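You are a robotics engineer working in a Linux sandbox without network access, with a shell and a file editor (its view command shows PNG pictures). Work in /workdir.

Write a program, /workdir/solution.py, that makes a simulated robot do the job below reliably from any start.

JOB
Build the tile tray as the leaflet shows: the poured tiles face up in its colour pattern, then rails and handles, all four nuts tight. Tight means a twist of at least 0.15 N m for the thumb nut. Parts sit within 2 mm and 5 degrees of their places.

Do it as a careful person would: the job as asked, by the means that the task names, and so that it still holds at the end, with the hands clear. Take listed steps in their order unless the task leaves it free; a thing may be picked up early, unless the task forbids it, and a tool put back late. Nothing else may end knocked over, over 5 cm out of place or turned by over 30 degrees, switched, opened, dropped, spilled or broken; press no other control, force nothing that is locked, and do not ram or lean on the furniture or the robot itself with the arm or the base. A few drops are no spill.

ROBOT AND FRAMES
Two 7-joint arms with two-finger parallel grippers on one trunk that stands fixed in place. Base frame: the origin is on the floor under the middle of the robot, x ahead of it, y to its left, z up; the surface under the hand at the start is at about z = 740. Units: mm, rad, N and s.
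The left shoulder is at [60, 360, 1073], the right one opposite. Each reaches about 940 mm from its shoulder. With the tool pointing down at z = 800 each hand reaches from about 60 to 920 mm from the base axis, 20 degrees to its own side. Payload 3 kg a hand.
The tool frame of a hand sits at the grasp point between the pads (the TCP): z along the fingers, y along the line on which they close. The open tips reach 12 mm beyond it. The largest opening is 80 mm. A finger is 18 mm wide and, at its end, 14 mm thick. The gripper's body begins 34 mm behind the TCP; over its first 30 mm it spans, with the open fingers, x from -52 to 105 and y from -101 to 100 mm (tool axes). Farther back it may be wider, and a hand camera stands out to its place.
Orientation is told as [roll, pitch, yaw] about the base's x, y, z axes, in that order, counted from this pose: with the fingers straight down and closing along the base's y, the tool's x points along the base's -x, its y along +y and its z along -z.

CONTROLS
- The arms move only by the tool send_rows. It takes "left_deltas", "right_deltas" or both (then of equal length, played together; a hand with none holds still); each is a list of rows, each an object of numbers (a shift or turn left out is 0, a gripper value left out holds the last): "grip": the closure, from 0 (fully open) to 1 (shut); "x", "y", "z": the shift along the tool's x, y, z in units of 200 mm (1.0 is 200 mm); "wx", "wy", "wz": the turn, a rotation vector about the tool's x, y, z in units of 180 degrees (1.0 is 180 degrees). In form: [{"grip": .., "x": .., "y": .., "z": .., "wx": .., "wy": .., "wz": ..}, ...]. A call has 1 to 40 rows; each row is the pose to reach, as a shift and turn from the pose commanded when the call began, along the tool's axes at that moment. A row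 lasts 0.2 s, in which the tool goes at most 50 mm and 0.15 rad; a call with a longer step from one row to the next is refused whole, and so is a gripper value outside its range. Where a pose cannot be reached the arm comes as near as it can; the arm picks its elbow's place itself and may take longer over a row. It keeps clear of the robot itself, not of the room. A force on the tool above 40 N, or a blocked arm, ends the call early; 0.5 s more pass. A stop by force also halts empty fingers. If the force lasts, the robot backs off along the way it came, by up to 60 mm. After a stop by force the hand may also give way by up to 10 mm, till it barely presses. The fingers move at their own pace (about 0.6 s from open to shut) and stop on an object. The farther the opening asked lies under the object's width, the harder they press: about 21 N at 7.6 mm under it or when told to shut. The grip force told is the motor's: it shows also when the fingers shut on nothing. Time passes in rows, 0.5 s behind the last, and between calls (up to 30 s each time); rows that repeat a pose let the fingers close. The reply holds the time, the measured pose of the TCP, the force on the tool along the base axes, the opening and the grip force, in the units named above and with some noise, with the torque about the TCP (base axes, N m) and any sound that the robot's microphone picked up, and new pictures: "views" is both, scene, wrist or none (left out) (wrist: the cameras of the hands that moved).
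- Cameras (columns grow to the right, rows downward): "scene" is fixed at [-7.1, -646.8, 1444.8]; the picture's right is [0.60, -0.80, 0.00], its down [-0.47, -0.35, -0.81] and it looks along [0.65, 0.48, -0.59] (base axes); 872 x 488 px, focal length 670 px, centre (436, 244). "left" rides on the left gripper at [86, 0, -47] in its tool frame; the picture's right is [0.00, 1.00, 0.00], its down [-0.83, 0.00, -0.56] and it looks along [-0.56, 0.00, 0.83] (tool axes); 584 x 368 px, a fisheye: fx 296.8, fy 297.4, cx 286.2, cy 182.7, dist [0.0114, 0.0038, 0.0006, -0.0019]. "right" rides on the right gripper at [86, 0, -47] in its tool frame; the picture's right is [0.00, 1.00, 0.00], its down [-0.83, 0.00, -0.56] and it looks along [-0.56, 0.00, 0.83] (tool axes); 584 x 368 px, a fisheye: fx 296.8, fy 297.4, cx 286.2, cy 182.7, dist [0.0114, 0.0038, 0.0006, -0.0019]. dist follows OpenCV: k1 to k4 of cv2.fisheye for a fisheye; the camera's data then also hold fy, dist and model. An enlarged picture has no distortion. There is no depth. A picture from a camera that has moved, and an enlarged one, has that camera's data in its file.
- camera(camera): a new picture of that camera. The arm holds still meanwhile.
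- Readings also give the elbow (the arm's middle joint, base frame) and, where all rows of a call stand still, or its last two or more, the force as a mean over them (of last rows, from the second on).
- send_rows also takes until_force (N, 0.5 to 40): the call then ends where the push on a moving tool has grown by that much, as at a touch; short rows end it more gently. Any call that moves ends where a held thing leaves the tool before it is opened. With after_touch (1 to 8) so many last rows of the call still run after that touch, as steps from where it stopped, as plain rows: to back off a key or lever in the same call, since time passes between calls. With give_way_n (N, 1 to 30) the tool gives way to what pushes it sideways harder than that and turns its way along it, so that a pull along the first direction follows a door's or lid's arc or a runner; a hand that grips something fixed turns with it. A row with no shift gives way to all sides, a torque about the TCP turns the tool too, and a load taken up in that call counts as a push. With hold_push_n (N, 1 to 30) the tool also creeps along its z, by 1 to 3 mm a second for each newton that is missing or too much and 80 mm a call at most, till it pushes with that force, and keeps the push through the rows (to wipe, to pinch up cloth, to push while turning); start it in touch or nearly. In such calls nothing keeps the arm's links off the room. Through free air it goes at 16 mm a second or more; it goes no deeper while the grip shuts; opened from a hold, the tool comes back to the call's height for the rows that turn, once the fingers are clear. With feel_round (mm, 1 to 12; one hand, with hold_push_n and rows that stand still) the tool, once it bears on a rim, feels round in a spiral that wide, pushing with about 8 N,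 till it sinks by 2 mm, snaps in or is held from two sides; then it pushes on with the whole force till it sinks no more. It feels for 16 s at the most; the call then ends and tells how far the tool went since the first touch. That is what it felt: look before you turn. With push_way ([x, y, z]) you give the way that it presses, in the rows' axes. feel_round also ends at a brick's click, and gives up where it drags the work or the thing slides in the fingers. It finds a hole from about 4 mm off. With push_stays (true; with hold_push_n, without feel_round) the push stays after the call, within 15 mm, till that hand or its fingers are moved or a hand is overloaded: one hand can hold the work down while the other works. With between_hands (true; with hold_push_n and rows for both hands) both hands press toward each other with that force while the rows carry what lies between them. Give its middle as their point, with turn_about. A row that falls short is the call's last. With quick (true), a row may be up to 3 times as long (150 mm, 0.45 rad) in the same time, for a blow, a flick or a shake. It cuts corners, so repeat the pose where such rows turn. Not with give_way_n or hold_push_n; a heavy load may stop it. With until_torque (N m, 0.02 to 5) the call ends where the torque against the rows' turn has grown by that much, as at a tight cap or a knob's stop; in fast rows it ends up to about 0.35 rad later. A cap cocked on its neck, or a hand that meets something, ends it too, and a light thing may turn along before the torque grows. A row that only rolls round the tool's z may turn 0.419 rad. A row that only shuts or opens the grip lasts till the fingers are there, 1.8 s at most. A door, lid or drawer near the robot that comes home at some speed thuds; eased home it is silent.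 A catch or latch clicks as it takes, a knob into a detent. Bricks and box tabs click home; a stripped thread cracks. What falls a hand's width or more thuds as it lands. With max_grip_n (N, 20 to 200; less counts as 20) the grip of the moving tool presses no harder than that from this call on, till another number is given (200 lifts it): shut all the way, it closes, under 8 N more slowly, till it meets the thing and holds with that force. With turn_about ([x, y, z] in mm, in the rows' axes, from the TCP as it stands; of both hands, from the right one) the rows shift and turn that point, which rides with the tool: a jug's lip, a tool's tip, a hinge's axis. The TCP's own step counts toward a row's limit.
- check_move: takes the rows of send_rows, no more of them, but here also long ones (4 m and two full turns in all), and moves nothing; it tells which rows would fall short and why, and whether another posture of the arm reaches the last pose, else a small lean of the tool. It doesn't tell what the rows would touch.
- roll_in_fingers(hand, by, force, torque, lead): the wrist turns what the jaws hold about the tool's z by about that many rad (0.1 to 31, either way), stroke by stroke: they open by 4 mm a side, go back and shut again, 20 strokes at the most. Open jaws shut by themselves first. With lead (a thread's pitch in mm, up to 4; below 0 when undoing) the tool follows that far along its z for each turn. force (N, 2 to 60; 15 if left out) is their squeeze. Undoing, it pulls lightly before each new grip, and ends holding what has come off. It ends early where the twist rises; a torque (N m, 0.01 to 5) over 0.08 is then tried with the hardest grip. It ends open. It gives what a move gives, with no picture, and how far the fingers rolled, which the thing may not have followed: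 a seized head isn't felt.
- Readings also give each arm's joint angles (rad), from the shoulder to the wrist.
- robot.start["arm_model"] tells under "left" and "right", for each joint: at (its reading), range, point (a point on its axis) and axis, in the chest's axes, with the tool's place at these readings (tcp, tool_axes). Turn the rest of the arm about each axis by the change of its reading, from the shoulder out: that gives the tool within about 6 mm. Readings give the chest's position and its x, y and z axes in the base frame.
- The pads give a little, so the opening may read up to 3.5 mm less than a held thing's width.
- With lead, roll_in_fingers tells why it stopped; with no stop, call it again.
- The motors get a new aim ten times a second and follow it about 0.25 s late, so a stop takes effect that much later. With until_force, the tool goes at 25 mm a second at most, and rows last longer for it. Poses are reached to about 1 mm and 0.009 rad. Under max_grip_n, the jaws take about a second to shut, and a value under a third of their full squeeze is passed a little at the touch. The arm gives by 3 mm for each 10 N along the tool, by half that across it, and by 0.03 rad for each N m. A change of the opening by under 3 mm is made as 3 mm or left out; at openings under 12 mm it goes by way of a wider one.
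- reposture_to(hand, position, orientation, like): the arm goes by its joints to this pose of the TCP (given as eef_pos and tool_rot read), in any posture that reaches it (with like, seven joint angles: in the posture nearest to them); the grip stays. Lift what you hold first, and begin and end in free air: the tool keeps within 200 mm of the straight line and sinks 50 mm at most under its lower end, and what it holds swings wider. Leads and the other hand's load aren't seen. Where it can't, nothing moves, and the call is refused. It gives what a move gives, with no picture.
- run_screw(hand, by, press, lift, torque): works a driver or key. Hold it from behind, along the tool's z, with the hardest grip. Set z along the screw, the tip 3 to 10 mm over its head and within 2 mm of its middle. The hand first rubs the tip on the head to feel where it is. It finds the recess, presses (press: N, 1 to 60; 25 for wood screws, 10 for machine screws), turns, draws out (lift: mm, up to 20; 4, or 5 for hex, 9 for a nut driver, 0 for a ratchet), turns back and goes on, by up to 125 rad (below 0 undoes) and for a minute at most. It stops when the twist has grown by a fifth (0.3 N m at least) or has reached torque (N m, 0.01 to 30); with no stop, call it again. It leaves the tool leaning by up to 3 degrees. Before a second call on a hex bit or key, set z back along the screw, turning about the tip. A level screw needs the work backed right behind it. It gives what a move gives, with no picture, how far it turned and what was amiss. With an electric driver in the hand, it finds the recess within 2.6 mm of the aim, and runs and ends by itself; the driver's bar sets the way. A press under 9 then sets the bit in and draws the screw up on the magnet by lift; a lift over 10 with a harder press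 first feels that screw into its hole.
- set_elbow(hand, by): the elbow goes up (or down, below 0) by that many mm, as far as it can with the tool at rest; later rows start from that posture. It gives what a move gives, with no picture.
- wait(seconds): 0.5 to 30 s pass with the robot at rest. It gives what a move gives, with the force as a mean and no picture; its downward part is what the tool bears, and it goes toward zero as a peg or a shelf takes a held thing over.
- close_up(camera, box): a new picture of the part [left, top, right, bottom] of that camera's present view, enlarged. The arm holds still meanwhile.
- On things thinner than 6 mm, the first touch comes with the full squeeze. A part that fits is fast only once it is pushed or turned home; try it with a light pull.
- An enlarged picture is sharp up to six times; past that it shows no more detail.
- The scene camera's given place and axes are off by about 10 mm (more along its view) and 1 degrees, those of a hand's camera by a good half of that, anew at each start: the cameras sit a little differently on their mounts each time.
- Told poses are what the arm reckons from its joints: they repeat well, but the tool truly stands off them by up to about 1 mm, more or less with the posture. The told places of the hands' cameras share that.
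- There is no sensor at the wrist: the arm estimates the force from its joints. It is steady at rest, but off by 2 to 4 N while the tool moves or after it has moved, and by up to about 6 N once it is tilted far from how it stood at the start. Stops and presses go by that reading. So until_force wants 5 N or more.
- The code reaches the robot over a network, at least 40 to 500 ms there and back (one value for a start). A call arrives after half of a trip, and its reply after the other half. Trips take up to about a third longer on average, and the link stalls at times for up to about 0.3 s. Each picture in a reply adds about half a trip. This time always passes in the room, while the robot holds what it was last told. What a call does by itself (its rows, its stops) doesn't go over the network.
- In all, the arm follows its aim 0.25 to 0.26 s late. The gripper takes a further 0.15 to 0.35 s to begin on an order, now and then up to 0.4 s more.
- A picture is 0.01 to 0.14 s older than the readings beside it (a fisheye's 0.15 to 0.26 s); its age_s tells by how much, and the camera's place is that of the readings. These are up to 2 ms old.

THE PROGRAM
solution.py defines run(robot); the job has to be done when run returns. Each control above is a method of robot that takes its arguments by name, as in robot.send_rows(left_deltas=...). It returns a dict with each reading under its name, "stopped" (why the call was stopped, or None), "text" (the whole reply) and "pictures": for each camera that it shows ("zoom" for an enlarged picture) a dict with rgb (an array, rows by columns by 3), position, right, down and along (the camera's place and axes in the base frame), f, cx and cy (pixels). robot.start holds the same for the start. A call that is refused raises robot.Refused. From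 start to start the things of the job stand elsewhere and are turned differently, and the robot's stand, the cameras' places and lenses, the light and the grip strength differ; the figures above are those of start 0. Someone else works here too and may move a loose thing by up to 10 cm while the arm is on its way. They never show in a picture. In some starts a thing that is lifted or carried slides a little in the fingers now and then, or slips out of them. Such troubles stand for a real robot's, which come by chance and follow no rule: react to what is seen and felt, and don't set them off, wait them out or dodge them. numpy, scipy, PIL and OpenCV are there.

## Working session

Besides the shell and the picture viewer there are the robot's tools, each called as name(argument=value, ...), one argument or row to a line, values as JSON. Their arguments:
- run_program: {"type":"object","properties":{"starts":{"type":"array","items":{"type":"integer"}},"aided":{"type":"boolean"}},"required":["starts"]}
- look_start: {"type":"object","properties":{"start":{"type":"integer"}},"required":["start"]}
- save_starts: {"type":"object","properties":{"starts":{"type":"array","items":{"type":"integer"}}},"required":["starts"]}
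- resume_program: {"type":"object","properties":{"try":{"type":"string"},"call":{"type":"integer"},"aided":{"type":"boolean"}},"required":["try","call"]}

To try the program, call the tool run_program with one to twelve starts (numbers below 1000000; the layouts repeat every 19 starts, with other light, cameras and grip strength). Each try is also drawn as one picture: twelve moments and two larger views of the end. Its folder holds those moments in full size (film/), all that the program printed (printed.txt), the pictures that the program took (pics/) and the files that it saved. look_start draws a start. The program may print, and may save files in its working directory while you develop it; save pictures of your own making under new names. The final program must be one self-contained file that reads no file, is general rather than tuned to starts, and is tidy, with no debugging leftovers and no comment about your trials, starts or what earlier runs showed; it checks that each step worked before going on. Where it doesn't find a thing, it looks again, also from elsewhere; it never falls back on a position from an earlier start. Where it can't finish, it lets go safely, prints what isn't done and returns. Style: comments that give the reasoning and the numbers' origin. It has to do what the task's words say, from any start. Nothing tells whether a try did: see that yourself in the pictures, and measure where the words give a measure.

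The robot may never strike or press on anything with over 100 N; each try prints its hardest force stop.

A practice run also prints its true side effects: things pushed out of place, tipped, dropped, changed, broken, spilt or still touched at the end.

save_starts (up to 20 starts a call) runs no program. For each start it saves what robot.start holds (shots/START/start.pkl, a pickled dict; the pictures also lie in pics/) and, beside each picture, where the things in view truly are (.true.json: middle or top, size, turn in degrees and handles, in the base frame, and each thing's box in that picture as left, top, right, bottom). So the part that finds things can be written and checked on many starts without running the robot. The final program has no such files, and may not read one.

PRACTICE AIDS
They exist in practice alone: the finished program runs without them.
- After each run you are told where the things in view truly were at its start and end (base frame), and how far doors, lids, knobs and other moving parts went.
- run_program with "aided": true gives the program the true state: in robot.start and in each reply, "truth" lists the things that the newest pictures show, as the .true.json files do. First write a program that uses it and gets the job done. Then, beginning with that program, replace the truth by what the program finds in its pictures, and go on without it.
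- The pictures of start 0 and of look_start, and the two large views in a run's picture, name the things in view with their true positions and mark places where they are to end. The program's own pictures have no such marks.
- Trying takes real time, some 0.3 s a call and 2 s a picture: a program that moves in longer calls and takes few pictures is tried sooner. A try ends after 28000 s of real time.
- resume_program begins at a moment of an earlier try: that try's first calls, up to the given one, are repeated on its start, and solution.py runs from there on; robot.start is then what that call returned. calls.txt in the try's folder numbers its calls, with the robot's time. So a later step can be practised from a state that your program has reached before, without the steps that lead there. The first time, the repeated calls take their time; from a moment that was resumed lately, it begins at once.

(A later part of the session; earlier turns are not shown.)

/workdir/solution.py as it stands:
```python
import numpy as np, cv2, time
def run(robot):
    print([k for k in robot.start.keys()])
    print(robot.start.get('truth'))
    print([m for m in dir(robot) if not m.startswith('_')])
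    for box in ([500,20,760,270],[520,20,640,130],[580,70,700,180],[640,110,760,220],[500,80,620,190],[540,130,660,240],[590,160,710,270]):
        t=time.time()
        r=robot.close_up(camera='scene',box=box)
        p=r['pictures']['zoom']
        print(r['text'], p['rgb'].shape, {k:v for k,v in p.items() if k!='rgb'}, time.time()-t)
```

View /workdir/view/a.png

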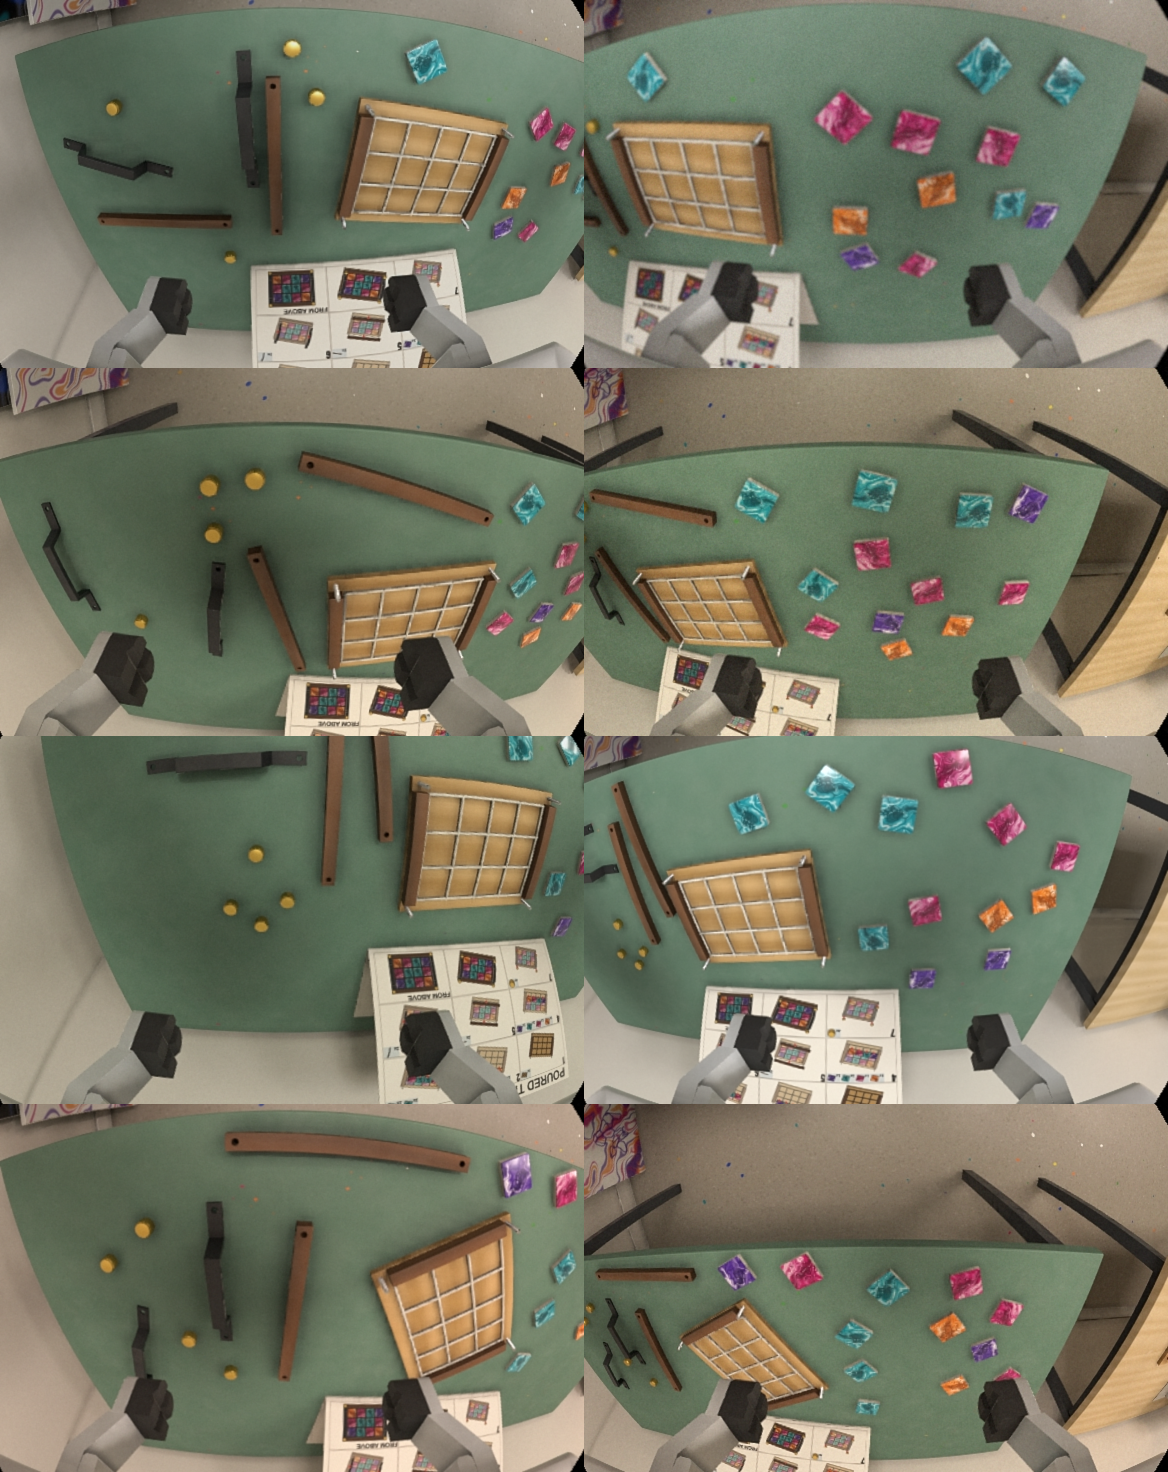

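```bash
cd /workdir; mkdir -p dev; cat > dev/xlib.py <<'E'
import numpy as np, cv2, time, pickle
from scipy.spatial.transform import Rotation as Rot
np.set_printoptions(precision=2,suppress=True,linewidth=200)
D=np.diag([-1,1,-1.])
def ori(yaw=0,pitch=0,roll=0):
    return Rot.from_euler('xyz',[roll,pitch,yaw]).as_matrix()@D
class X:
    def __init__(s,robot):
        s.robot=robot; s.r=robot.start; s.log=[]; s.cmd={h:s.pose(h) for h in('left','right')}
        s.keep(robot.start,'start')
    def pose(s,h):
        return np.array(s.r[h+'_eef_pos'],float),Rot.from_euler('xyz',s.r[h+'_tool_rot']).as_matrix()@D
    def keep(s,r,tag):
        s.r={**s.r,**r}
        s.log.append((tag,{k:v for k,v in s.r.items() if k not in('pictures','text')},r.get('pictures',{})))
        return r
    def save(s,name='log.pkl'):
        pickle.dump(s.log,open(name,'wb'))
    def rows(s,h,pts,step=45,astep=0.14,grip=None,hold=0):
        p0,R0=s.cmd[h]; p,R=p0,R0; rows=[]
        for q,Q in pts:
            q=np.array(q,float); w=Rot.from_matrix(R.T@Q).as_rotvec()
            n=max(1,int(np.ceil(max(np.linalg.norm(q-p)/step,np.linalg.norm(w)/astep))))
            for i in range(1,n+1):
                d=R0.T@(p+(q-p)*i/n-p0)/200; v=Rot.from_matrix(R0.T@R@Rot.from_rotvec(w*i/n).as_matrix()).as_rotvec()/np.pi
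                row=dict(zip(('x','y','z','wx','wy','wz'),map(float,[*d,*v])))
                if grip is not None: row['grip']=grip
                rows.append(row)
            p,R=q,Q
        return rows+[rows[-1]]*hold,(p,R)
    def move(s,h,pts,tag='',step=45,grip=None,hold=0,**kw):
        rows,end=s.rows(h,pts,step,grip=grip,hold=hold)
        t=time.time()
        r=s.keep(s.robot.send_rows(**{h+'_deltas':rows},**kw),tag)
        s.cmd[h]=end
        p,R=s.pose(h)
        print(tag,h,len(rows),'rows t=%.1f real=%.1f'%(r['time_s'],time.time()-t),'p',p,'err',p-end[0],Rot.from_matrix(R@end[1].T).as_rotvec()*1000,'F',r[h+'_ft_force'],'T',r[h+'_wrist_torque'],'gap',r[h+'_finger_gap'],r[h+'_grip_force'],r['stopped'],[k for k in r if k not in s.robot.start])
        if r['stopped']: s.cmd[h]=(p,R)
        return r
    def cam(s,h,tag=''):
        t=time.time(); r=s.keep(s.robot.camera(camera=h),tag); s.tc=time.time()-t
        return r
    def zoom(s,h,box,tag=''):
        t=time.time(); r=s.keep(s.robot.close_up(camera=h,box=box),tag); s.tz=time.time()-t
        return r
E
cat > dev/e1.py <<'E'
def run(robot):
    x=X(robot)
    x.move('right',[([500,-400,1020],ori())],'away')
    def mount(h,r):
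        p,R=x.pose(h);c=list(r['pictures'].values())[0]
        print('  mount',R.T@(c['position']-p),R.T@c['along']*100,R.T@c['right']*100,c['age_s'],c['rgb'].shape,c['f'],c['cx'],c['cy'])
    h='left'
    for i,(p,yaw) in enumerate([([500,20,960],0),([560,60,960],-0.8),([600,40,960],-1.57),([540,-20,960],0.8),([560,-20,960],1.5),([520,20,880],0)]):
        x.move(h,[(p,ori(yaw))],'cal%d'%i)
        mount(h,x.cam(h,'cal%d'%i))
        mount(h,x.zoom(h,[146,60,438,244],'cal%dz'%i))
        print(x.tc,x.tz)
    print(x.r['text'])
    x.move(h,[([480,130,830],ori(0))],'corner')
    x.cam(h,'corner');x.zoom(h,[192,50,392,176],'cornerz')
    x.move(h,[([570,20,800],ori(0))],'mid')
    x.cam(h,'mid');x.zoom(h,[192,50,392,176],'midz')
    x.move(h,[([500,200,900],ori(0)),([500,243,800],ori(0))],'tile')
    x.cam(h,'tile');x.zoom(h,[192,90,392,216],'tilez')
    x.move(h,[([500,300,1000],ori(0))],'up')
    h='right'
    x.move(h,[([480,-260,900],ori(0))],'r')
    x.cam(h,'r');x.zoom(h,[146,60,438,244],'rz')
    x.move(h,[([430,-260,820],ori(0))],'r')
    x.cam(h,'r');x.zoom(h,[146,40,438,224],'rz')
    x.save()
E
cat dev/xlib.py dev/e1.py > solution.py
```

```text
(no output)
```

run_program(
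  starts=[13],
)

```text
start 13: the program ran to its end; ended at 36 s after 35 calls; force stops 0; side effects: none; picture: runs/005_start13/film.png
truly, at the start (base frame, mm): tray base middle [552.0, 18.0, 760.0], turned -92.0 degrees; poured tile middle [527.0, 243.0, 744.0], turned -2.0 degrees; poured tile middle [386.0, 541.0, 744.0], turned -159.0 degrees; poured tile middle [417.0, 282.0, 744.0], turned 81.0 degrees; poured tile middle [604.0, 274.0, 744.0], turned -115.0 degrees; poured tile middle [536.0, 448.0, 744.0], turned -157.0 degrees; poured tile middle [372.0, 446.0, 744.0], turned -79.0 degrees; poured tile middle [387.0, 46.0, 744.0], turned 57.0 degrees; poured tile middle [595.0, 359.0, 744.0], turned 164.0 degrees; poured tile middle [651.0, 516.0, 744.0], turned 179.0 degrees; poured tile middle [381.0, 186.0, 744.0], turned 177.0 degrees; poured tile middle [441.0, 437.0, 744.0], turned 88.0 degrees; poured tile middle [814.0, 380.0, 744.0], turned 124.0 degrees; side rail middle [606.0, -410.0, 748.0], turned 162.0 degrees; tray handle middle [518.0, -261.0, 758.0], turned -81.0 degrees; side rail middle [487.0, -212.0, 748.0], turned 0.0 degrees
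truly, at the end (base frame, mm): tray base middle [552.0, 18.0, 760.0], turned -92.0 degrees; poured tile middle [461.0, 188.0, 744.0], turned 6.0 degrees; poured tile middle [417.0, 282.0, 744.0], turned 81.0 degrees; poured tile middle [604.0, 274.0, 744.0], turned -115.0 degrees; poured tile middle [536.0, 448.0, 744.0], turned -157.0 degrees; poured tile middle [387.0, 46.0, 744.0], turned 57.0 degrees; poured tile middle [595.0, 359.0, 744.0], turned 164.0 degrees; poured tile middle [651.0, 516.0, 744.0], turned 179.0 degrees; poured tile middle [381.0, 186.0, 744.0], turned 177.0 degrees; poured tile middle [441.0, 437.0, 744.0], turned 88.0 degrees; poured tile middle [814.0, 380.0, 744.0], turned 124.0 degrees; side rail middle [606.0, -410.0, 748.0], turned 162.0 degrees; tray handle middle [518.0, -261.0, 758.0], turned -81.0 degrees; side rail middle [487.0, -212.0, 748.0], turned 0.0 degrees; tray handle middle [623.0, -325.0, 758.0], turned -90.0 degrees; thumb nut middle [375.0, -298.0, 748.0], turned -99.0 degrees
 None ["left joints allow a turn about the tool's z of"]
  mount [ 85.74   0.02 -47.63] [-56.29  -0.18  82.65] [ -0.29 100.     0.02] 0.212 (368, 584, 3) 296.8 286.2 182.7
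  mount [ 85.59   0.16 -47.63] [-56.27  -0.22  82.66] [ -0.41 100.    -0.01] 0.209 (584, 584, 3) 513.0 278.1 356.4
1.1576120853424072 0.8646652698516846
cal4 left 5 rows t=17.6 real=1.5 p [559.9 -20.4 959.4] err [-0.1 -0.4 -0.6] [ 3.99 -0.28 -1.  ] F [0.3, -1.3, 1.1] T [0.21, -0.23, 0.1] gap 79.9 0.1 None ["left joints allow a turn about the tool's z of"]
  mount [ 85.82  -0.17 -47.94] [-56.15  -0.11  82.75] [ -0.18 100.     0.  ] 0.201 (368, 584, 3) 296.8 286.2 182.7
  mount [ 85.82  -0.17 -47.94] [-56.17  -0.15  82.74] [ -0.23 100.     0.01] 0.188 (584, 584, 3) 513.0 278.1 356.4
0.8870832920074463 0.9044415950775146
cal5 left 11 rows t=21.3 real=2.1 p [520.3  19.3 879.2] err [ 0.3 -0.7 -0.8] [ 2. -4.  0.] F [1.5, -3.1, 0.8] T [0.44, -0.15, 0.05] gap 79.9 0.0 None ["left joints allow a turn about the tool's z of"]
  mount [ 85.51  -0.   -47.84] [-56.22   0.02  82.7 ] [  0.08 100.     0.02] 0.211 (368, 584, 3) 296.8 286.2 182.7
  mount [ 85.51  -0.1  -47.94] [-56.22   0.06  82.7 ] [  0.14 100.     0.03] 0.197 (584, 584, 3) 513.0 278.1 356.4
1.084235429763794 0.8592529296875
1.73 times; it has an f, cx and cy of its own
corner left 3 rows t=23.3 real=0.9 p [479.  129.8 829.9] err [-1.  -0.2 -0.1] [-1.99 -5.    1.99] F [0.0, -2.5, 0.5] T [0.37, -0.25, 0.09] gap 79.9 0.0 None ["left joints allow a turn about the tool's z of"]
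mid left 4 rows t=25.4 real=0.7 p [570.   19.8 800.1] err [ 0.  -0.2  0.1] [3. 0. 2.] F [0.3, -2.7, 1.8] T [0.39, -0.15, -0.03] gap 79.9 0.0 None ["left joints allow a turn about the tool's z of"]
tile left 8 rows t=28.4 real=1.7 p [499.7 243.2 799.9] err [-0.3  0.2 -0.1] [0. 2. 0.] F [1.0, -1.1, 1.2] T [0.5, 0.0, -0.06] gap 79.9 0.0 None ["left joints allow a turn about the tool's z of"]
up left 5 rows t=30.8 real=1.3 p [500.  300.  999.6] err [ 0.   0.  -0.4] [0. 0. 0.] F [-0.2, -2.2, 0.8] T [0.31, -0.28, -0.1] gap 79.9 0.0 None ["left joints allow a turn about the tool's z of"]
r right 5 rows t=33.2 real=1.7 p [ 480.4 -260.8  900.9] err [ 0.4 -0.8  0.9] [0. 0. 0.] F [1.9, 1.3, 0.4] T [-0.09, 0.15, 0.1] gap 79.9 0.1 None ["right joints allow a turn about the tool's z of"]
r right 3 rows t=35.3 real=1.0 p [ 429.6 -260.9  820.2] err [-0.4 -0.9  0.2] [0. 0. 0.] F [1.8, 0.8, 0.0] T [-0.11, 0.06, 0.12] gap 79.9 0.1 None ["right joints allow a turn about the tool's z of"]
```

```bash
cd /workdir; ls runs/*start13 runs/*start13/pics; cat runs/*start13/printed.txt
```

```text
runs/005_start13:
calls.txt
film
film.png
log.pkl
pics
printed.txt
solution.py

runs/005_start13/pics:
000_left.json
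000_left.png
000_right.json
000_right.png
000_scene.json
000_scene.png
003_left.json
003_left.png
004_zoom.json
004_zoom.png
007_left.json
007_left.png
008_zoom.json
008_zoom.png
010_left.json
010_left.png
011_zoom.json
011_zoom.png
014_left.json
014_left.png
015_zoom.json
015_zoom.png
017_left.json
017_left.png
018_zoom.json
018_zoom.png
021_left.json
021_left.png
022_zoom.json
022_zoom.png
024_left.json
024_left.png
025_zoom.json
025_zoom.png
027_left.json
027_left.png
028_zoom.json
028_zoom.png
031_left.json
031_left.png
032_zoom.json
032_zoom.png
035_right.json
035_right.png
037_zoom.json
037_zoom.png
039_right.json
039_right.png
040_zoom.json
040_zoom.png
away right 5 rows t=1.6 real=0.9 p [ 499.  -400.6 1019.6] err [-1.  -0.6 -0.4] [ 3. -2.  2.] F [3.1, 1.2, 0.0] T [-0.09, 0.39, 0.14] gap 79.9 0.0 None ["right joints allow a turn about the tool's z of"]
cal0 left 6 rows t=4.3 real=1.5 p [500.3  20.2 959.8] err [ 0.3  0.2 -0.2] [-2. -2. -0.] F [0.7, -1.4, 0.3] T [0.27, -0.06, -0.06] gap 79.9 0.1 None ["left joints allow a turn about the tool's z of"]
  mount [ 85.3   -0.2  -47.67] [-56.24  -0.02  82.68] [ -0.02 100.     0.01] 0.184 (368, 584, 3) 296.8 286.2 182.7
  mount [ 85.3   -0.2  -47.67] [-56.24  -0.02  82.68] [ -0.03 100.     0.01] 0.214 (584, 584, 3) 513.0 278.1 356.4
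0.9606602191925049 1.014392375946045
cal1 left 6 rows t=7.6 real=1.6 p [559.7  59.2 960.1] err [-0.3 -0.8  0.1] [ 3.55  0.65 -3.  ] F [0.4, -0.9, 1.0] T [0.3, -0.22, 0.03] gap 79.9 0.1 None ["left joints allow a turn about the tool's z of"]
  mount [ 85.72   0.43 -47.54] [-56.17  -0.07  82.73] [ -0.01 100.     0.07] 0.193 (368, 584, 3) 296.8 286.2 182.7
  mount [ 85.72   0.43 -47.54] [-56.17  -0.06  82.73] [  0.01 100.     0.07] 0.19 (584, 584, 3) 513.0 278.1 356.4
1.1802048683166504 1.000277042388916
cal2 left 6 rows t=10.2 real=1.3 p [600.5  39.7 959.4] err [ 0.5 -0.3 -0.6] [ 5.    3.99 -3.99] F [0.1, -2.0, 0.0] T [0.29, -0.24, 0.0] gap 79.9 0.1 None ["left joints allow a turn about the tool's z of"]
  mount [ 85.64   0.14 -47.67] [-56.24   0.27  82.68] [  0.18 100.    -0.2 ] 0.186 (368, 584, 3) 296.8 286.2 182.7
  mount [ 85.64  -0.06 -47.77] [-56.28   0.37  82.66] [  0.3  100.    -0.24] 0.216 (584, 584, 3) 513.0 278.1 356.4
0.997164249420166 0.9663448333740234
cal3 left 17 rows t=14.9 real=3.2 p [539.6 -20.2 959.7] err [-0.4 -0.2 -0.3] [-3.52 -0.76  3.  ] F [0.3, -2.4, 0.9] T [0.43, -0.01, 0.17] gap 79.9 0.1 None ["left joints allow a turn about the tool's z of"]
  mount [ 85.74   0.02 -47.63] [-56.29  -0.18  82.65] [ -0.29 100.     0.02] 0.212 (368, 584, 3) 296.8 286.2 182.7
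  mount [ 85.59   0.16 -47.63] [-56.27  -0.22  82.66] [ -0.41 100.    -0.01] 0.209 (584, 584, 3) 513.0 278.1 356.4
1.1576120853424072 0.8646652698516846
cal4 left 5 rows t=17.6 real=1.5 p [559.9 -20.4 959.4] err [-0.1 -0.4 -0.6] [ 3.99 -0.28 -1.  ] F [0.3, -1.3, 1.1] T [0.21, -0.23, 0.1] gap 79.9 0.1 None ["left joints allow a turn about the tool's z of"]
  mount [ 85.82  -0.17 -47.94] [-56.15  -0.11  82.75] [ -0.18 100.     0.  ] 0.201 (368, 584, 3) 296.8 286.2 182.7
  mount [ 85.82  -0.17 -47.94] [-56.17  -0.15  82.74] [ -0.23 100.     0.01] 0.188 (584, 584, 3) 513.0 278.1 356.4
0.8870832920074463 0.9044415950775146
cal5 left 11 rows t=21.3 real=2.1 p [520.3  19.3 879.2] err [ 0.3 -0.7 -0.8] [ 2. -4.  0.] F [1.5, -3.1, 0.8] T [0.44, -0.15, 0.05] gap 79.9 0.0 None ["left joints allow a turn about the tool's z of"]
  mount [ 85.51  -0.   -47.84] [-56.22   0.02  82.7 ] [  0.08 100.     0.02] 0.211 (368, 584, 3) 296.8 286.2 182.7
  mount [ 85.51  -0.1  -47.94] [-56.22   0.06  82.7 ] [  0.14 100.     0.03] 0.197 (584, 584, 3) 513.0 278.1 356.4
1.084235429763794 0.8592529296875
1.73 times; it has an f, cx and cy of its own
corner left 3 rows t=23.3 real=0.9 p [479.  129.8 829.9] err [-1.  -0.2 -0.1] [-1.99 -5.    1.99] F [0.0, -2.5, 0.5] T [0.37, -0.25, 0.09] gap 79.9 0.0 None ["left joints allow a turn about the tool's z of"]
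mid left 4 rows t=25.4 real=0.7 p [570.   19.8 800.1] err [ 0.  -0.2  0.1] [3. 0. 2.] F [0.3, -2.7, 1.8] T [0.39, -0.15, -0.03] gap 79.9 0.0 None ["left joints allow a turn about the tool's z of"]
tile left 8 rows t=28.4 real=1.7 p [499.7 243.2 799.9] err [-0.3  0.2 -0.1] [0. 2. 0.] F [1.0, -1.1, 1.2] T [0.5, 0.0, -0.06] gap 79.9 0.0 None ["left joints allow a turn about the tool's z of"]
up left 5 rows t=30.8 real=1.3 p [500.  300.  999.6] err [ 0.   0.  -0.4] [0. 0. 0.] F [-0.2, -2.2, 0.8] T [0.31, -0.28, -0.1] gap 79.9 0.0 None ["left joints allow a turn about the tool's z of"]
r right 5 rows t=33.2 real=1.7 p [ 480.4 -260.8  900.9] err [ 0.4 -0.8  0.9] [0. 0. 0.] F [1.9, 1.3, 0.4] T [-0.09, 0.15, 0.1] gap 79.9 0.1 None ["right joints allow a turn about the tool's z of"]
r right 3 rows t=35.3 real=1.0 p [ 429.6 -260.9  820.2] err [-0.4 -0.9  0.2] [0. 0. 0.] F [1.8, 0.8, 0.0] T [-0.11, 0.06, 0.12] gap 79.9 0.1 None ["right joints allow a turn about the tool's z of"]
```

```bash
cd /workdir; cat > dev/mont.py <<'E'
import cv2,numpy as np,sys
def mont(ims,cols=3,out='view/a.png',scale=1.0):
    ims=[cv2.imread(i) if isinstance(i,str) else i for i in ims]
    if scale!=1: ims=[cv2.resize(i,None,fx=scale,fy=scale,interpolation=cv2.INTER_AREA) for i in ims]
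    w=max(i.shape[1] for i in ims); rows=[]
    for k in range(0,len(ims),cols):
        sub=ims[k:k+cols]; h=max(i.shape[0] for i in sub); row=np.zeros((h,w*cols,3),np.uint8)
        for j,i in enumerate(sub): row[:i.shape[0],j*w:j*w+i.shape[1]]=i
        rows.append(row)
    cv2.imwrite(out,np.vstack(rows))
if __name__=='__main__':
    mont(sys.argv[2:],int(sys.argv[1]))
E
cd runs/005_start13/pics; P=$PWD; cd /workdir; python3 dev/mont.py 3 $P/0{21_left,24_left,27_left,22_zoom,25_zoom,28_zoom,35_right,39_right,31_left,37_zoom,40_zoom,32_zoom}.png
```

```text
(no output)
```

View /workdir/view/a.png

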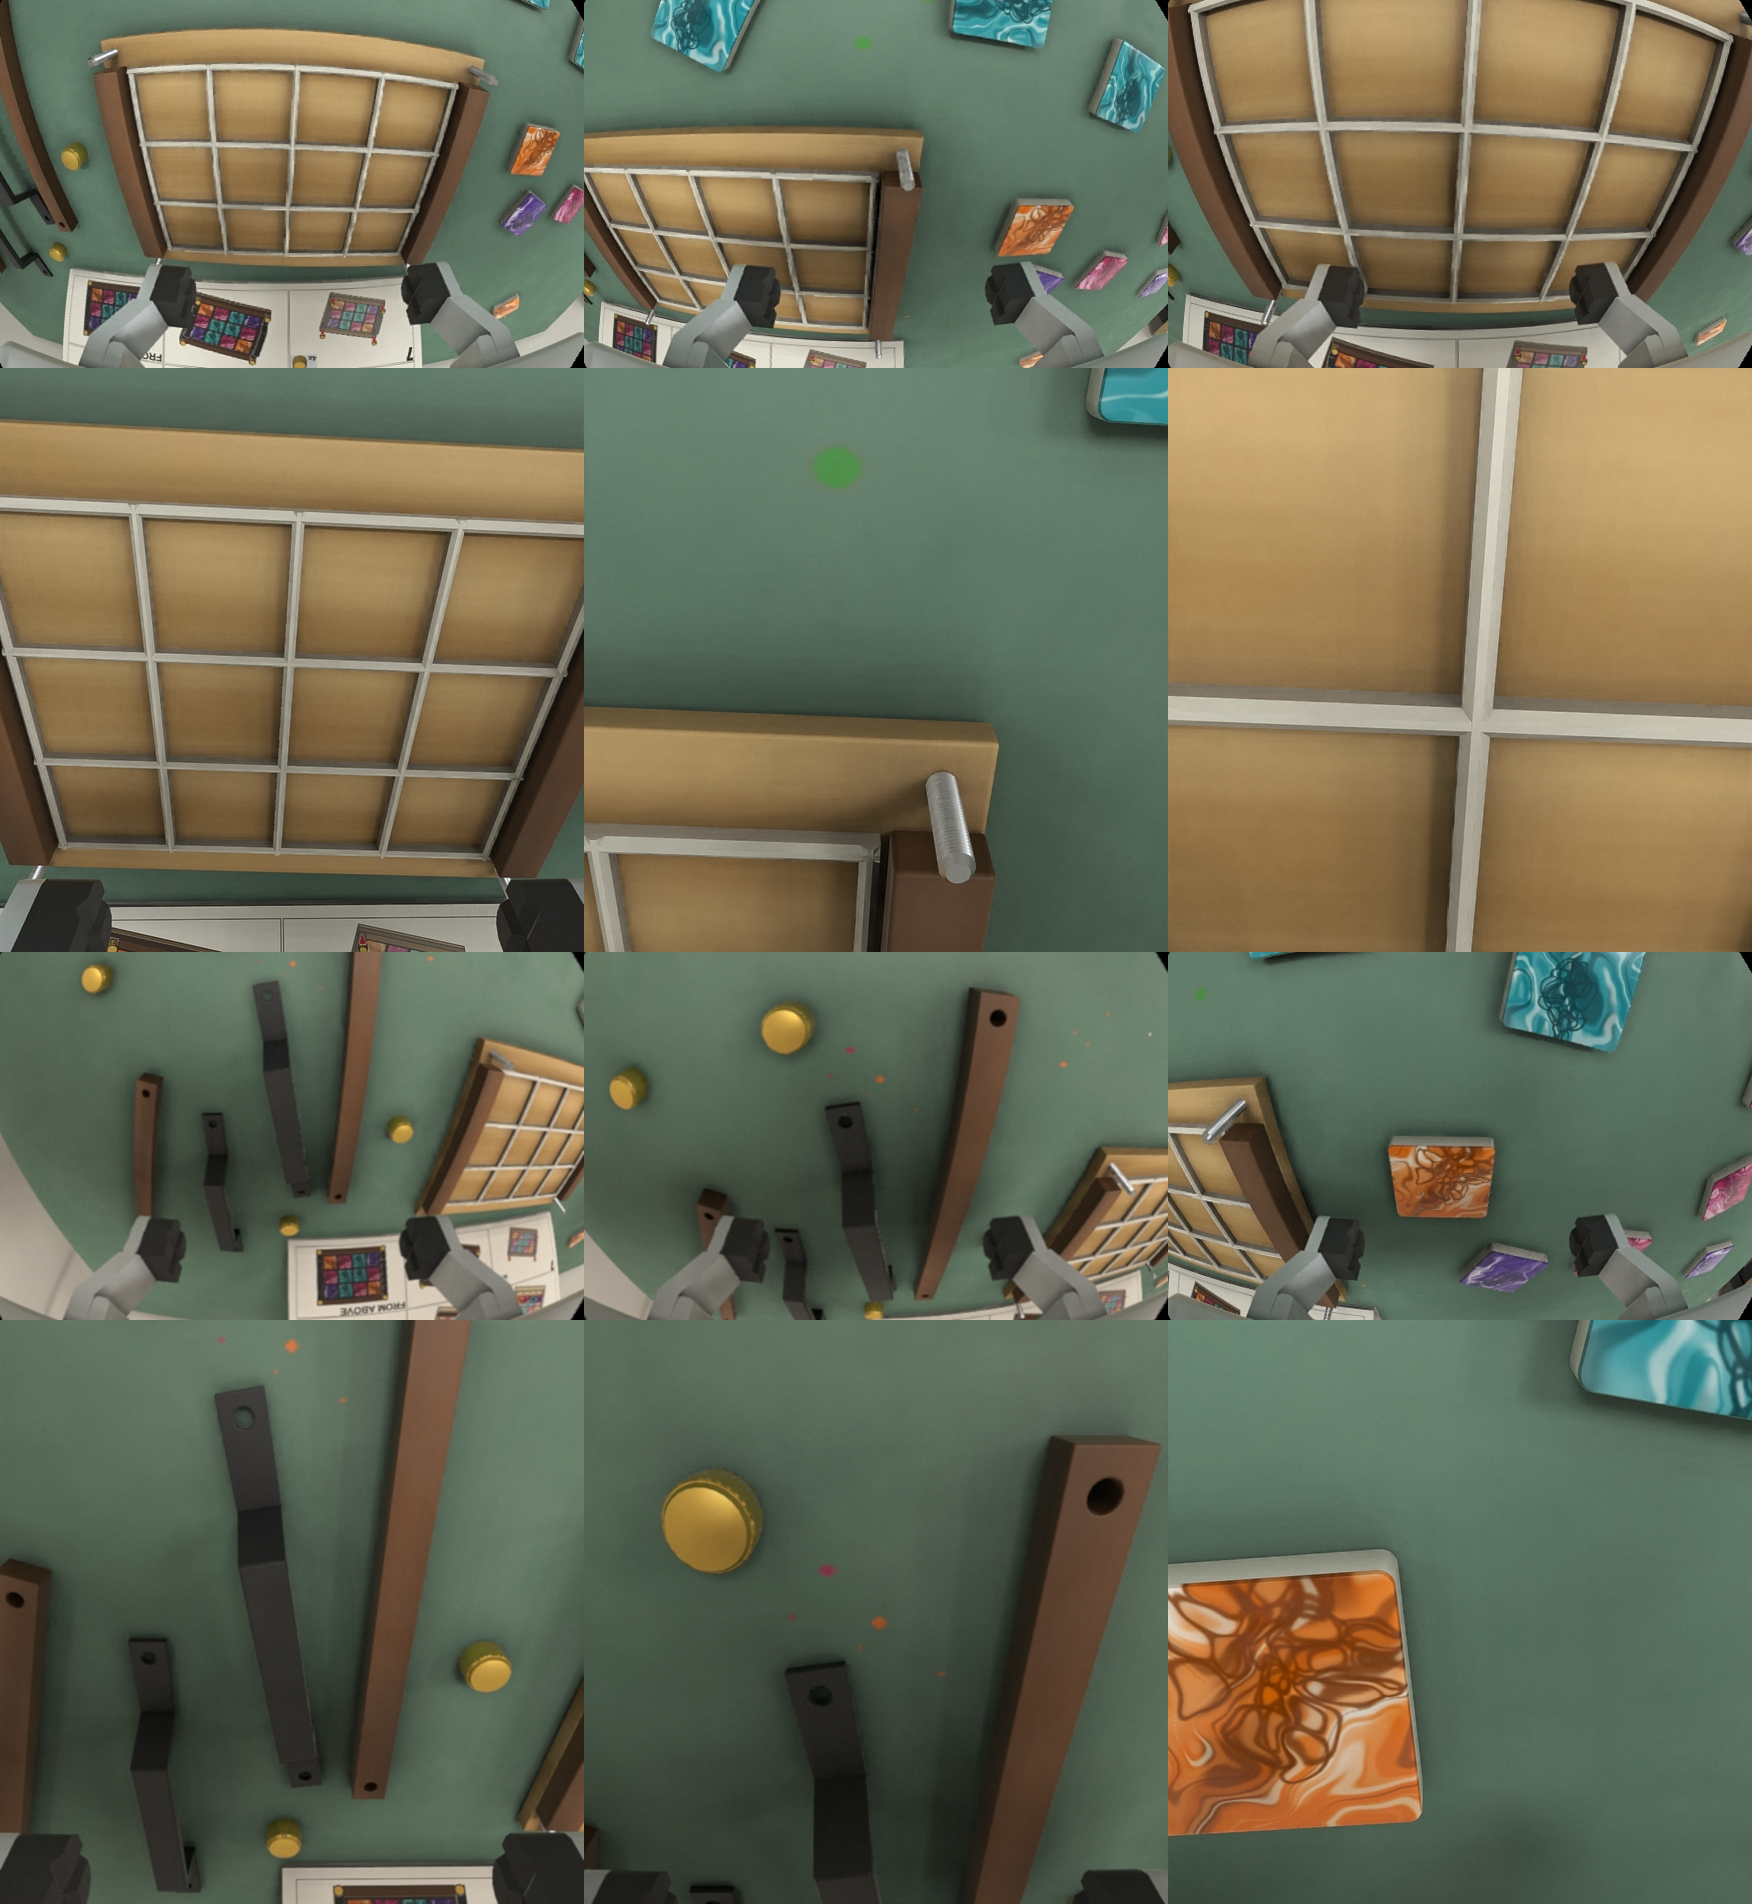

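```bash
cd /workdir; cat > dev/vx.py <<'E'
import numpy as np, cv2, pickle
from scipy.spatial.transform import Rotation as Rot
from scipy.optimize import least_squares
np.set_printoptions(precision=2,suppress=True,linewidth=200)
D=np.diag([-1,1,-1.])
class Cam:
    def __init__(s,pic,cal=np.zeros(6)):
        s.pic=pic; s.rgb=pic['rgb']
        R=np.column_stack([pic['right'],pic['down'],pic['along']]); u,_,v=np.linalg.svd(R); s.R0=u@v; s.p0=np.array(pic['position'],float)
        s.set(cal); s.fish=pic.get('model')=='fisheye'
        s.f=np.array([pic['f'],pic.get('fy',pic['f'])]); s.c=np.array([pic['cx'],pic['cy']]); s.k=np.array(pic.get('dist',[0,0,0,0]))
    def set(s,cal):
        s.p=s.p0+s.R0@cal[:3]; s.R=s.R0@Rot.from_rotvec(cal[3:]).as_matrix(); return s
    def proj(s,P):
        q=(np.asarray(P,float)-s.p)@s.R
        if not s.fish: return q[...,:2]/np.maximum(q[...,2:],1e-6)*s.f+s.c
        r=np.hypot(q[...,0],q[...,1])+1e-9; t=np.arctan2(r,q[...,2]); t2=t*t; k=s.k
        return q[...,:2]*(t*(1+t2*(k[0]+t2*(k[1]+t2*(k[2]+t2*k[3]))))/r)[...,None]*s.f+s.c
    def ray(s,uv):
        m=(np.asarray(uv,float)-s.c)/s.f
        if s.fish:
            td=np.hypot(m[...,0],m[...,1])+1e-9; t=td.copy(); k=s.k
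            for _ in range(5):
                t2=t*t; t=td/(1+t2*(k[0]+t2*(k[1]+t2*(k[2]+t2*k[3]))))
            d=np.concatenate([m*(np.sin(t)/td)[...,None],np.cos(t)[...,None]],-1)
        else:
            d=np.concatenate([m,np.ones_like(m[...,:1])],-1); d/=np.linalg.norm(d,axis=-1,keepdims=True)
        return d@s.R.T
    def onz(s,uv,z):
        d=s.ray(uv); return s.p+d*((z-s.p[2])/d[...,2])[...,None]
    def plane(s,o,a,b,na,nb):
        g=o+np.arange(nb)[:,None,None]*np.array(b)+np.arange(na)[None,:,None]*np.array(a)
        uv=s.proj(g).astype(np.float32)
        return cv2.remap(s.rgb,uv[...,0],uv[...,1],cv2.INTER_LINEAR)
def load(run):
    return pickle.load(open(f'/workdir/runs/{run}/log.pkl','rb'))
def rz(a):
    return np.array([[np.cos(a),-np.sin(a),0],[np.sin(a),np.cos(a),0],[0,0,1]])
E
cat > t4.py <<'E'
import sys; sys.path.insert(0,'dev')
from vx import *
from mont import mont
L=load('005_start13')
ims=[]
for tag,r,pics in L:
    if tag.startswith('cal') and pics:
        c=Cam(list(pics.values())[0])
        R=rz(np.radians(-92)); s=0.5
        im=c.plane(np.array([552,18,752])+R@[-145,120,0],R@[s,0,0],R@[0,-s,0],580,480)
        im=im[...,::-1].copy()
        for i in range(5):
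            for j in range(4): cv2.circle(im,(int((145+(i-2)*54)/s),int((120+(j-1.5)*54)/s)),2,(0,0,255),-1)
        if not tag.endswith('z'): ims.append(im)
mont(ims,3)
E
python3 t4.py
```

```text
(no output)
```

View /workdir/view/a.png

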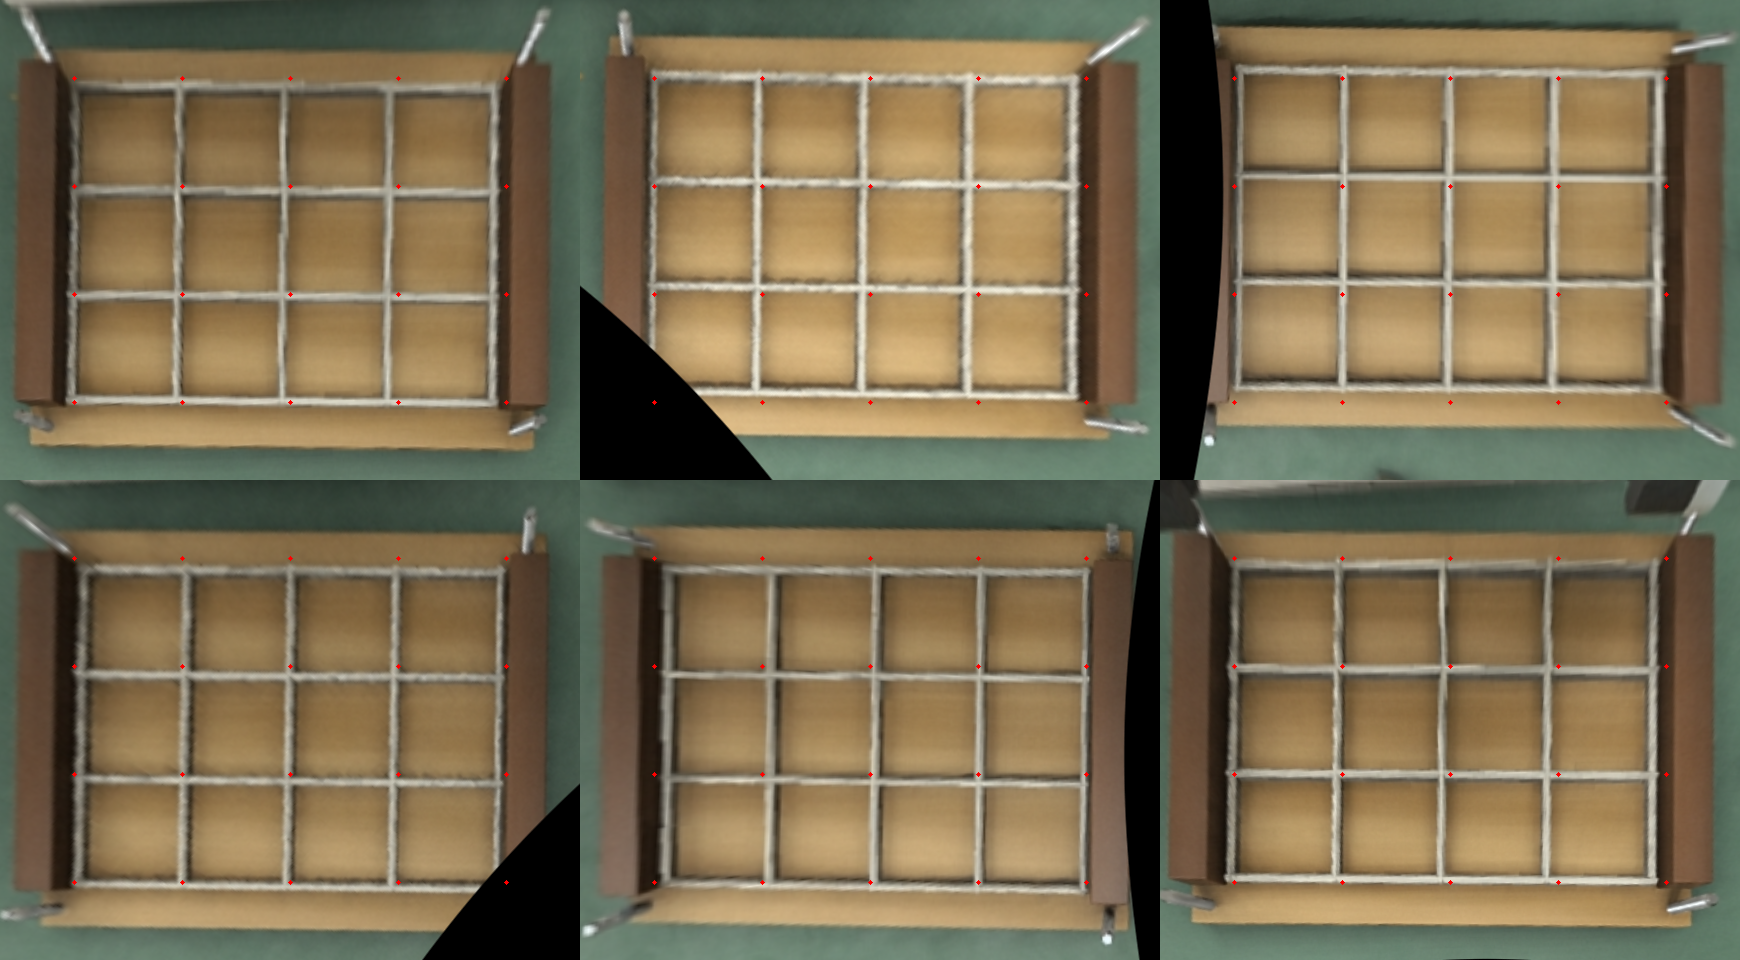

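```bash
cd /workdir; cat >> dev/xlib.py <<'E'
MOUNT=np.array([86,0,-47.]); CAMR=np.array([[0,1,0],[-0.8268,0,-0.5624],[-0.5624,0,0.8268]]).T
def box_at(x,h,P,size):
    p,R=x.pose(h); q=(np.array(P,float)-p-R@MOUNT)@(R@CAMR); r=np.hypot(q[0],q[1])+1e-9; t=np.arctan2(r,q[2])
    uv=np.array([286.2,182.7])+297*t*q[:2]/r; k=297*size/2/np.linalg.norm(q)
    return [int(max(0,uv[0]-k)),int(max(0,uv[1]-k)),int(min(584,uv[0]+k)),int(min(368,uv[1]+k))]
def aim(P,dist,R):
    return np.array(P,float)-R@CAMR[:,2]*dist-R@MOUNT,R
def shoot(x,h,P,size,tag):
    return x.zoom(h,box_at(x,h,P,size),tag)
E
cat > dev/e2.py <<'E'
def run(robot):
    x=X(robot)
    x.move('right',[([500,-400,1020],ori())],'away')
    h='left'
    T=np.array([552,18,750.])
    # calibration views over the tray, with tilts
    for i,(yaw,pitch,roll,d) in enumerate([(0,0,0,260),(0,0.45,0,240),(-0.9,0.3,0,240),(-1.8,0.3,0,240),(-2.6,0.2,0,240),(-1.2,0,0.3,260),(0,0.2,0.35,240),(0.9,0.3,0,240),(0.5,0.3,-0.3,240),(0,0.4,0,170)]):
        x.move(h,[aim(T,d,ori(yaw,pitch,roll))],'cal%d'%i,hold=2)
        shoot(x,h,T,260,'cal%d'%i)
    # low views of the tray's near left corner and a ridge crossing
    C=np.array([463,141,760.])
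    x.move(h,[([420,141,900],ori(0,-0.3)),([420,141,835],ori(0,-0.5))],'low',hold=2)
    x.cam(h,'low'); shoot(x,h,C,70,'low_corner'); shoot(x,h,[473,73,751],35,'low_ridge')
    shoot(x,h,[525,243,744],70,'low_tile')
    x.move(h,[([420,141,900],ori(0,0)),([490,73,800],ori(0,0.2))],'top',hold=2)
    shoot(x,h,[473,73,751],35,'top_ridge');shoot(x,h,[473,126,751],60,'top_corner')
    x.move(h,[([490,73,900],ori(0,0)),([500,340,900],ori(0,0))],'fingers',hold=2)
    for g in (0,0.25,0.4,0.75,1.0):
        x.move(h,[([500,340,900],ori(0,0))],'grip%.2f'%g,grip=g,hold=4)
        x.cam(h,'grip%.2f'%g)
    x.zoom(h,[236,250,336,350],'shut')
    x.move(h,[([505,345,770],ori(0,0))],'down',hold=2)
    x.move(h,[([505,345,745],ori(0,0))],'touch',step=2,until_force=6)
    x.keep(robot.wait(seconds=0.6),'wait');print(x.r['text'])
    x.zoom(h,[236,250,336,350],'touch')
    x.move(h,[([500,340,1000],ori(0,0))],'up',grip=0)
    x.move(h,[([450,400,1000],ori(0,0))],'up',grip=0)
    h='right'
    for i,(yaw,pitch,roll,d) in enumerate([(0,0,0,260),(0,0.45,0,240),(0.9,0.3,0,240),(1.8,0.3,0,240),(2.6,0.2,0,240),(0,0.2,-0.35,240),(-0.9,0.3,0,240)]):
        x.move(h,[aim(T,d,ori(yaw,pitch,roll))],'rcal%d'%i,hold=2)
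        shoot(x,h,T,260,'rcal%d'%i)
    H=np.array([518,-261,758.]);N=[375,-298,748]
    x.move(h,[([500,-261,950],ori(0)),aim(H,220,ori(0,0.55))],'htop',hold=2); shoot(x,h,H,240,'htop')
    x.move(h,[aim([410,-260,750],160,ori(0,0.55))],'htop2',hold=2); shoot(x,h,[400,-255,750],130,'htop2'); shoot(x,h,N,50,'nuttop')
    x.move(h,[([518,-400,950],ori(1.7,0)),([538,-390,850],ori(1.7,-0.55))],'hside',hold=2); x.cam(h,'hside');shoot(x,h,H,240,'hside');shoot(x,h,[450,-272,758],90,'hside2');shoot(x,h,N,50,'nutside')
    x.move(h,[([518,-400,950],ori(0,0))],'up')
    x.save()
E
cat dev/xlib.py dev/e2.py > solution.py
```

```text
(no output)
```

run_program(
  starts=[32],
)

```text
start 32: the program ran to its end; ended at 92 s after 72 calls; force stops 0; side effects: none; picture: runs/006_start32/film.png
truly, at the start (base frame, mm): tray base middle [552.0, 18.0, 760.0], turned -92.0 degrees; poured tile middle [527.0, 243.0, 744.0], turned -2.0 degrees; poured tile middle [386.0, 541.0, 744.0], turned -159.0 degrees; poured tile middle [417.0, 282.0, 744.0], turned 81.0 degrees; poured tile middle [604.0, 273.0, 744.0], turned -115.0 degrees; poured tile middle [536.0, 448.0, 744.0], turned -158.0 degrees; poured tile middle [373.0, 446.0, 744.0], turned -79.0 degrees; poured tile middle [387.0, 46.0, 744.0], turned 57.0 degrees; poured tile middle [596.0, 359.0, 744.0], turned 164.0 degrees; poured tile middle [652.0, 516.0, 744.0], turned 179.0 degrees; poured tile middle [381.0, 186.0, 744.0], turned 177.0 degrees; poured tile middle [441.0, 436.0, 744.0], turned 88.0 degrees; poured tile middle [814.0, 379.0, 744.0], turned 124.0 degrees; side rail middle [606.0, -410.0, 748.0], turned 162.0 degrees; tray handle middle [518.0, -262.0, 758.0], turned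 -81.0 degrees; side rail middle [487.0, -212.0, 748.0], turned 0.0 degrees
truly, at the end (base frame, mm): tray base middle [552.0, 18.0, 760.0], turned -92.0 degrees; poured tile middle [527.0, 243.0, 744.0], turned -2.0 degrees; poured tile middle [386.0, 541.0, 744.0], turned -159.0 degrees; poured tile middle [417.0, 282.0, 744.0], turned 81.0 degrees; poured tile middle [604.0, 273.0, 744.0], turned -115.0 degrees; poured tile middle [536.0, 448.0, 744.0], turned -158.0 degrees; poured tile middle [373.0, 446.0, 744.0], turned -79.0 degrees; poured tile middle [387.0, 46.0, 744.0], turned 57.0 degrees; poured tile middle [596.0, 359.0, 744.0], turned 164.0 degrees; poured tile middle [652.0, 516.0, 744.0], turned 179.0 degrees; poured tile middle [381.0, 186.0, 744.0], turned 177.0 degrees; poured tile middle [441.0, 436.0, 744.0], turned 88.0 degrees; poured tile middle [814.0, 379.0, 744.0], turned 124.0 degrees; side rail middle [606.0, -410.0, 748.0], turned 162.0 degrees; tray handle middle [518.0, -262.0, 758.0], turned -81.0 degrees; side rail middle [487.0, -212.0, 748.0], turned 0.0 degrees
 turn about the tool's z of"]
rcal1 right 6 rows t=62.5 real=1.0 p [573.4  18.4 907.2] err [-0.37  0.4  -0.46] [1.8  2.   2.13] F [0.8, 0.4, 1.3] T [-0.07, -0.11, -0.02] gap 80.0 0.0 None ['left_mean force', 'right_mean force', "right joints allow a turn about the tool's z of"]
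rcal2 right 9 rows t=65.1 real=1.5 p [550.7  16.5 909.1] err [-0.03  0.1  -0.04] [2.75 0.26 0.41] F [0.3, 1.3, 0.4] T [-0.16, -0.06, 0.0] gap 80.0 0.0 None ['left_mean force', 'right_mean force', "right joints allow a turn about the tool's z of"]
rcal3 right 9 rows t=67.6 real=1.0 p [551.7  15.8 908.8] err [-0.76 -0.22 -0.34] [-1.95 -0.46  1.  ] F [0.2, -0.2, 0.6] T [0.06, 0.05, -0.01] gap 80.0 0.1 None ['left_mean force', 'right_mean force', "right joints allow a turn about the tool's z of"]
rcal4 right 8 rows t=70.0 real=1.1 p [567.2   8.7 908.4] err [-0.15 -0.06  0.26] [-3.74 -2.42  3.6 ] F [-1.1, 0.8, 0.7] T [-0.03, -0.1, -0.12] gap 80.0 0.1 None ['left_mean force', 'right_mean force', "right joints allow a turn about the tool's z of"]
rcal5 right 21 rows t=75.0 real=2.5 p [532.   69.8 899. ] err [-0.26 -0.13 -0.15] [ 0.98 -3.   -2.2 ] F [1.4, -1.2, 0.3] T [0.08, 0.08, -0.01] gap 80.0 0.0 None ['left_mean force', 'right_mean force', "right joints allow a turn about the tool's z of"]
rcal6 right 10 rows t=77.8 real=1.3 p [550.5  19.1 908.6] err [-0.23 -0.5  -0.54] [-1.18  1.5  -3.41] F [0.8, 0.7, -0.1] T [-0.21, 0.02, -0.01] gap 80.0 0.0 None ['left_mean force', 'right_mean force', "right joints allow a turn about the tool's z of"]
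htop right 13 rows t=81.2 real=1.8 p [ 556.7 -260.6  892.3] err [ 0.36  0.4  -0.42] [-2.56  1.   -0.43] F [-0.9, 0.9, 0.5] T [-0.17, -0.09, 0.01] gap 80.0 0.1 None ['left_mean force', 'right_mean force', "right joints allow a turn about the tool's z of"]
htop2 right 5 rows t=82.9 real=0.9 p [ 451.  -259.7  824.4] err [-0.18  0.3  -0.39] [-2.56  1.   -0.43] F [-0.1, 1.8, 0.2] T [-0.26, -0.01, 0.23] gap 80.0 0.1 None ['left_mean force', 'right_mean force', "right joints allow a turn about the tool's z of"]
hside right 19 rows t=87.6 real=2.4 p [ 538.  -390.   849.8] err [ 0.   0.  -0.2] [ 2.97  0.39 -0.  ] F [1.8, 0.4, -0.5] T [-0.17, 0.07, 0.06] gap 80.0 0.1 None ['left_mean force', 'right_mean force', "right joints allow a turn about the tool's z of"]
up right 13 rows t=91.5 real=1.5 p [ 518.  -399.7  949.8] err [ 0.   0.3 -0.2] [-2. -4. -1.] F [0.9, 2.1, -1.2] T [-0.15, 0.08, -0.2] gap 80.0 0.0 None ["right joints allow a turn about the tool's z of"]
```

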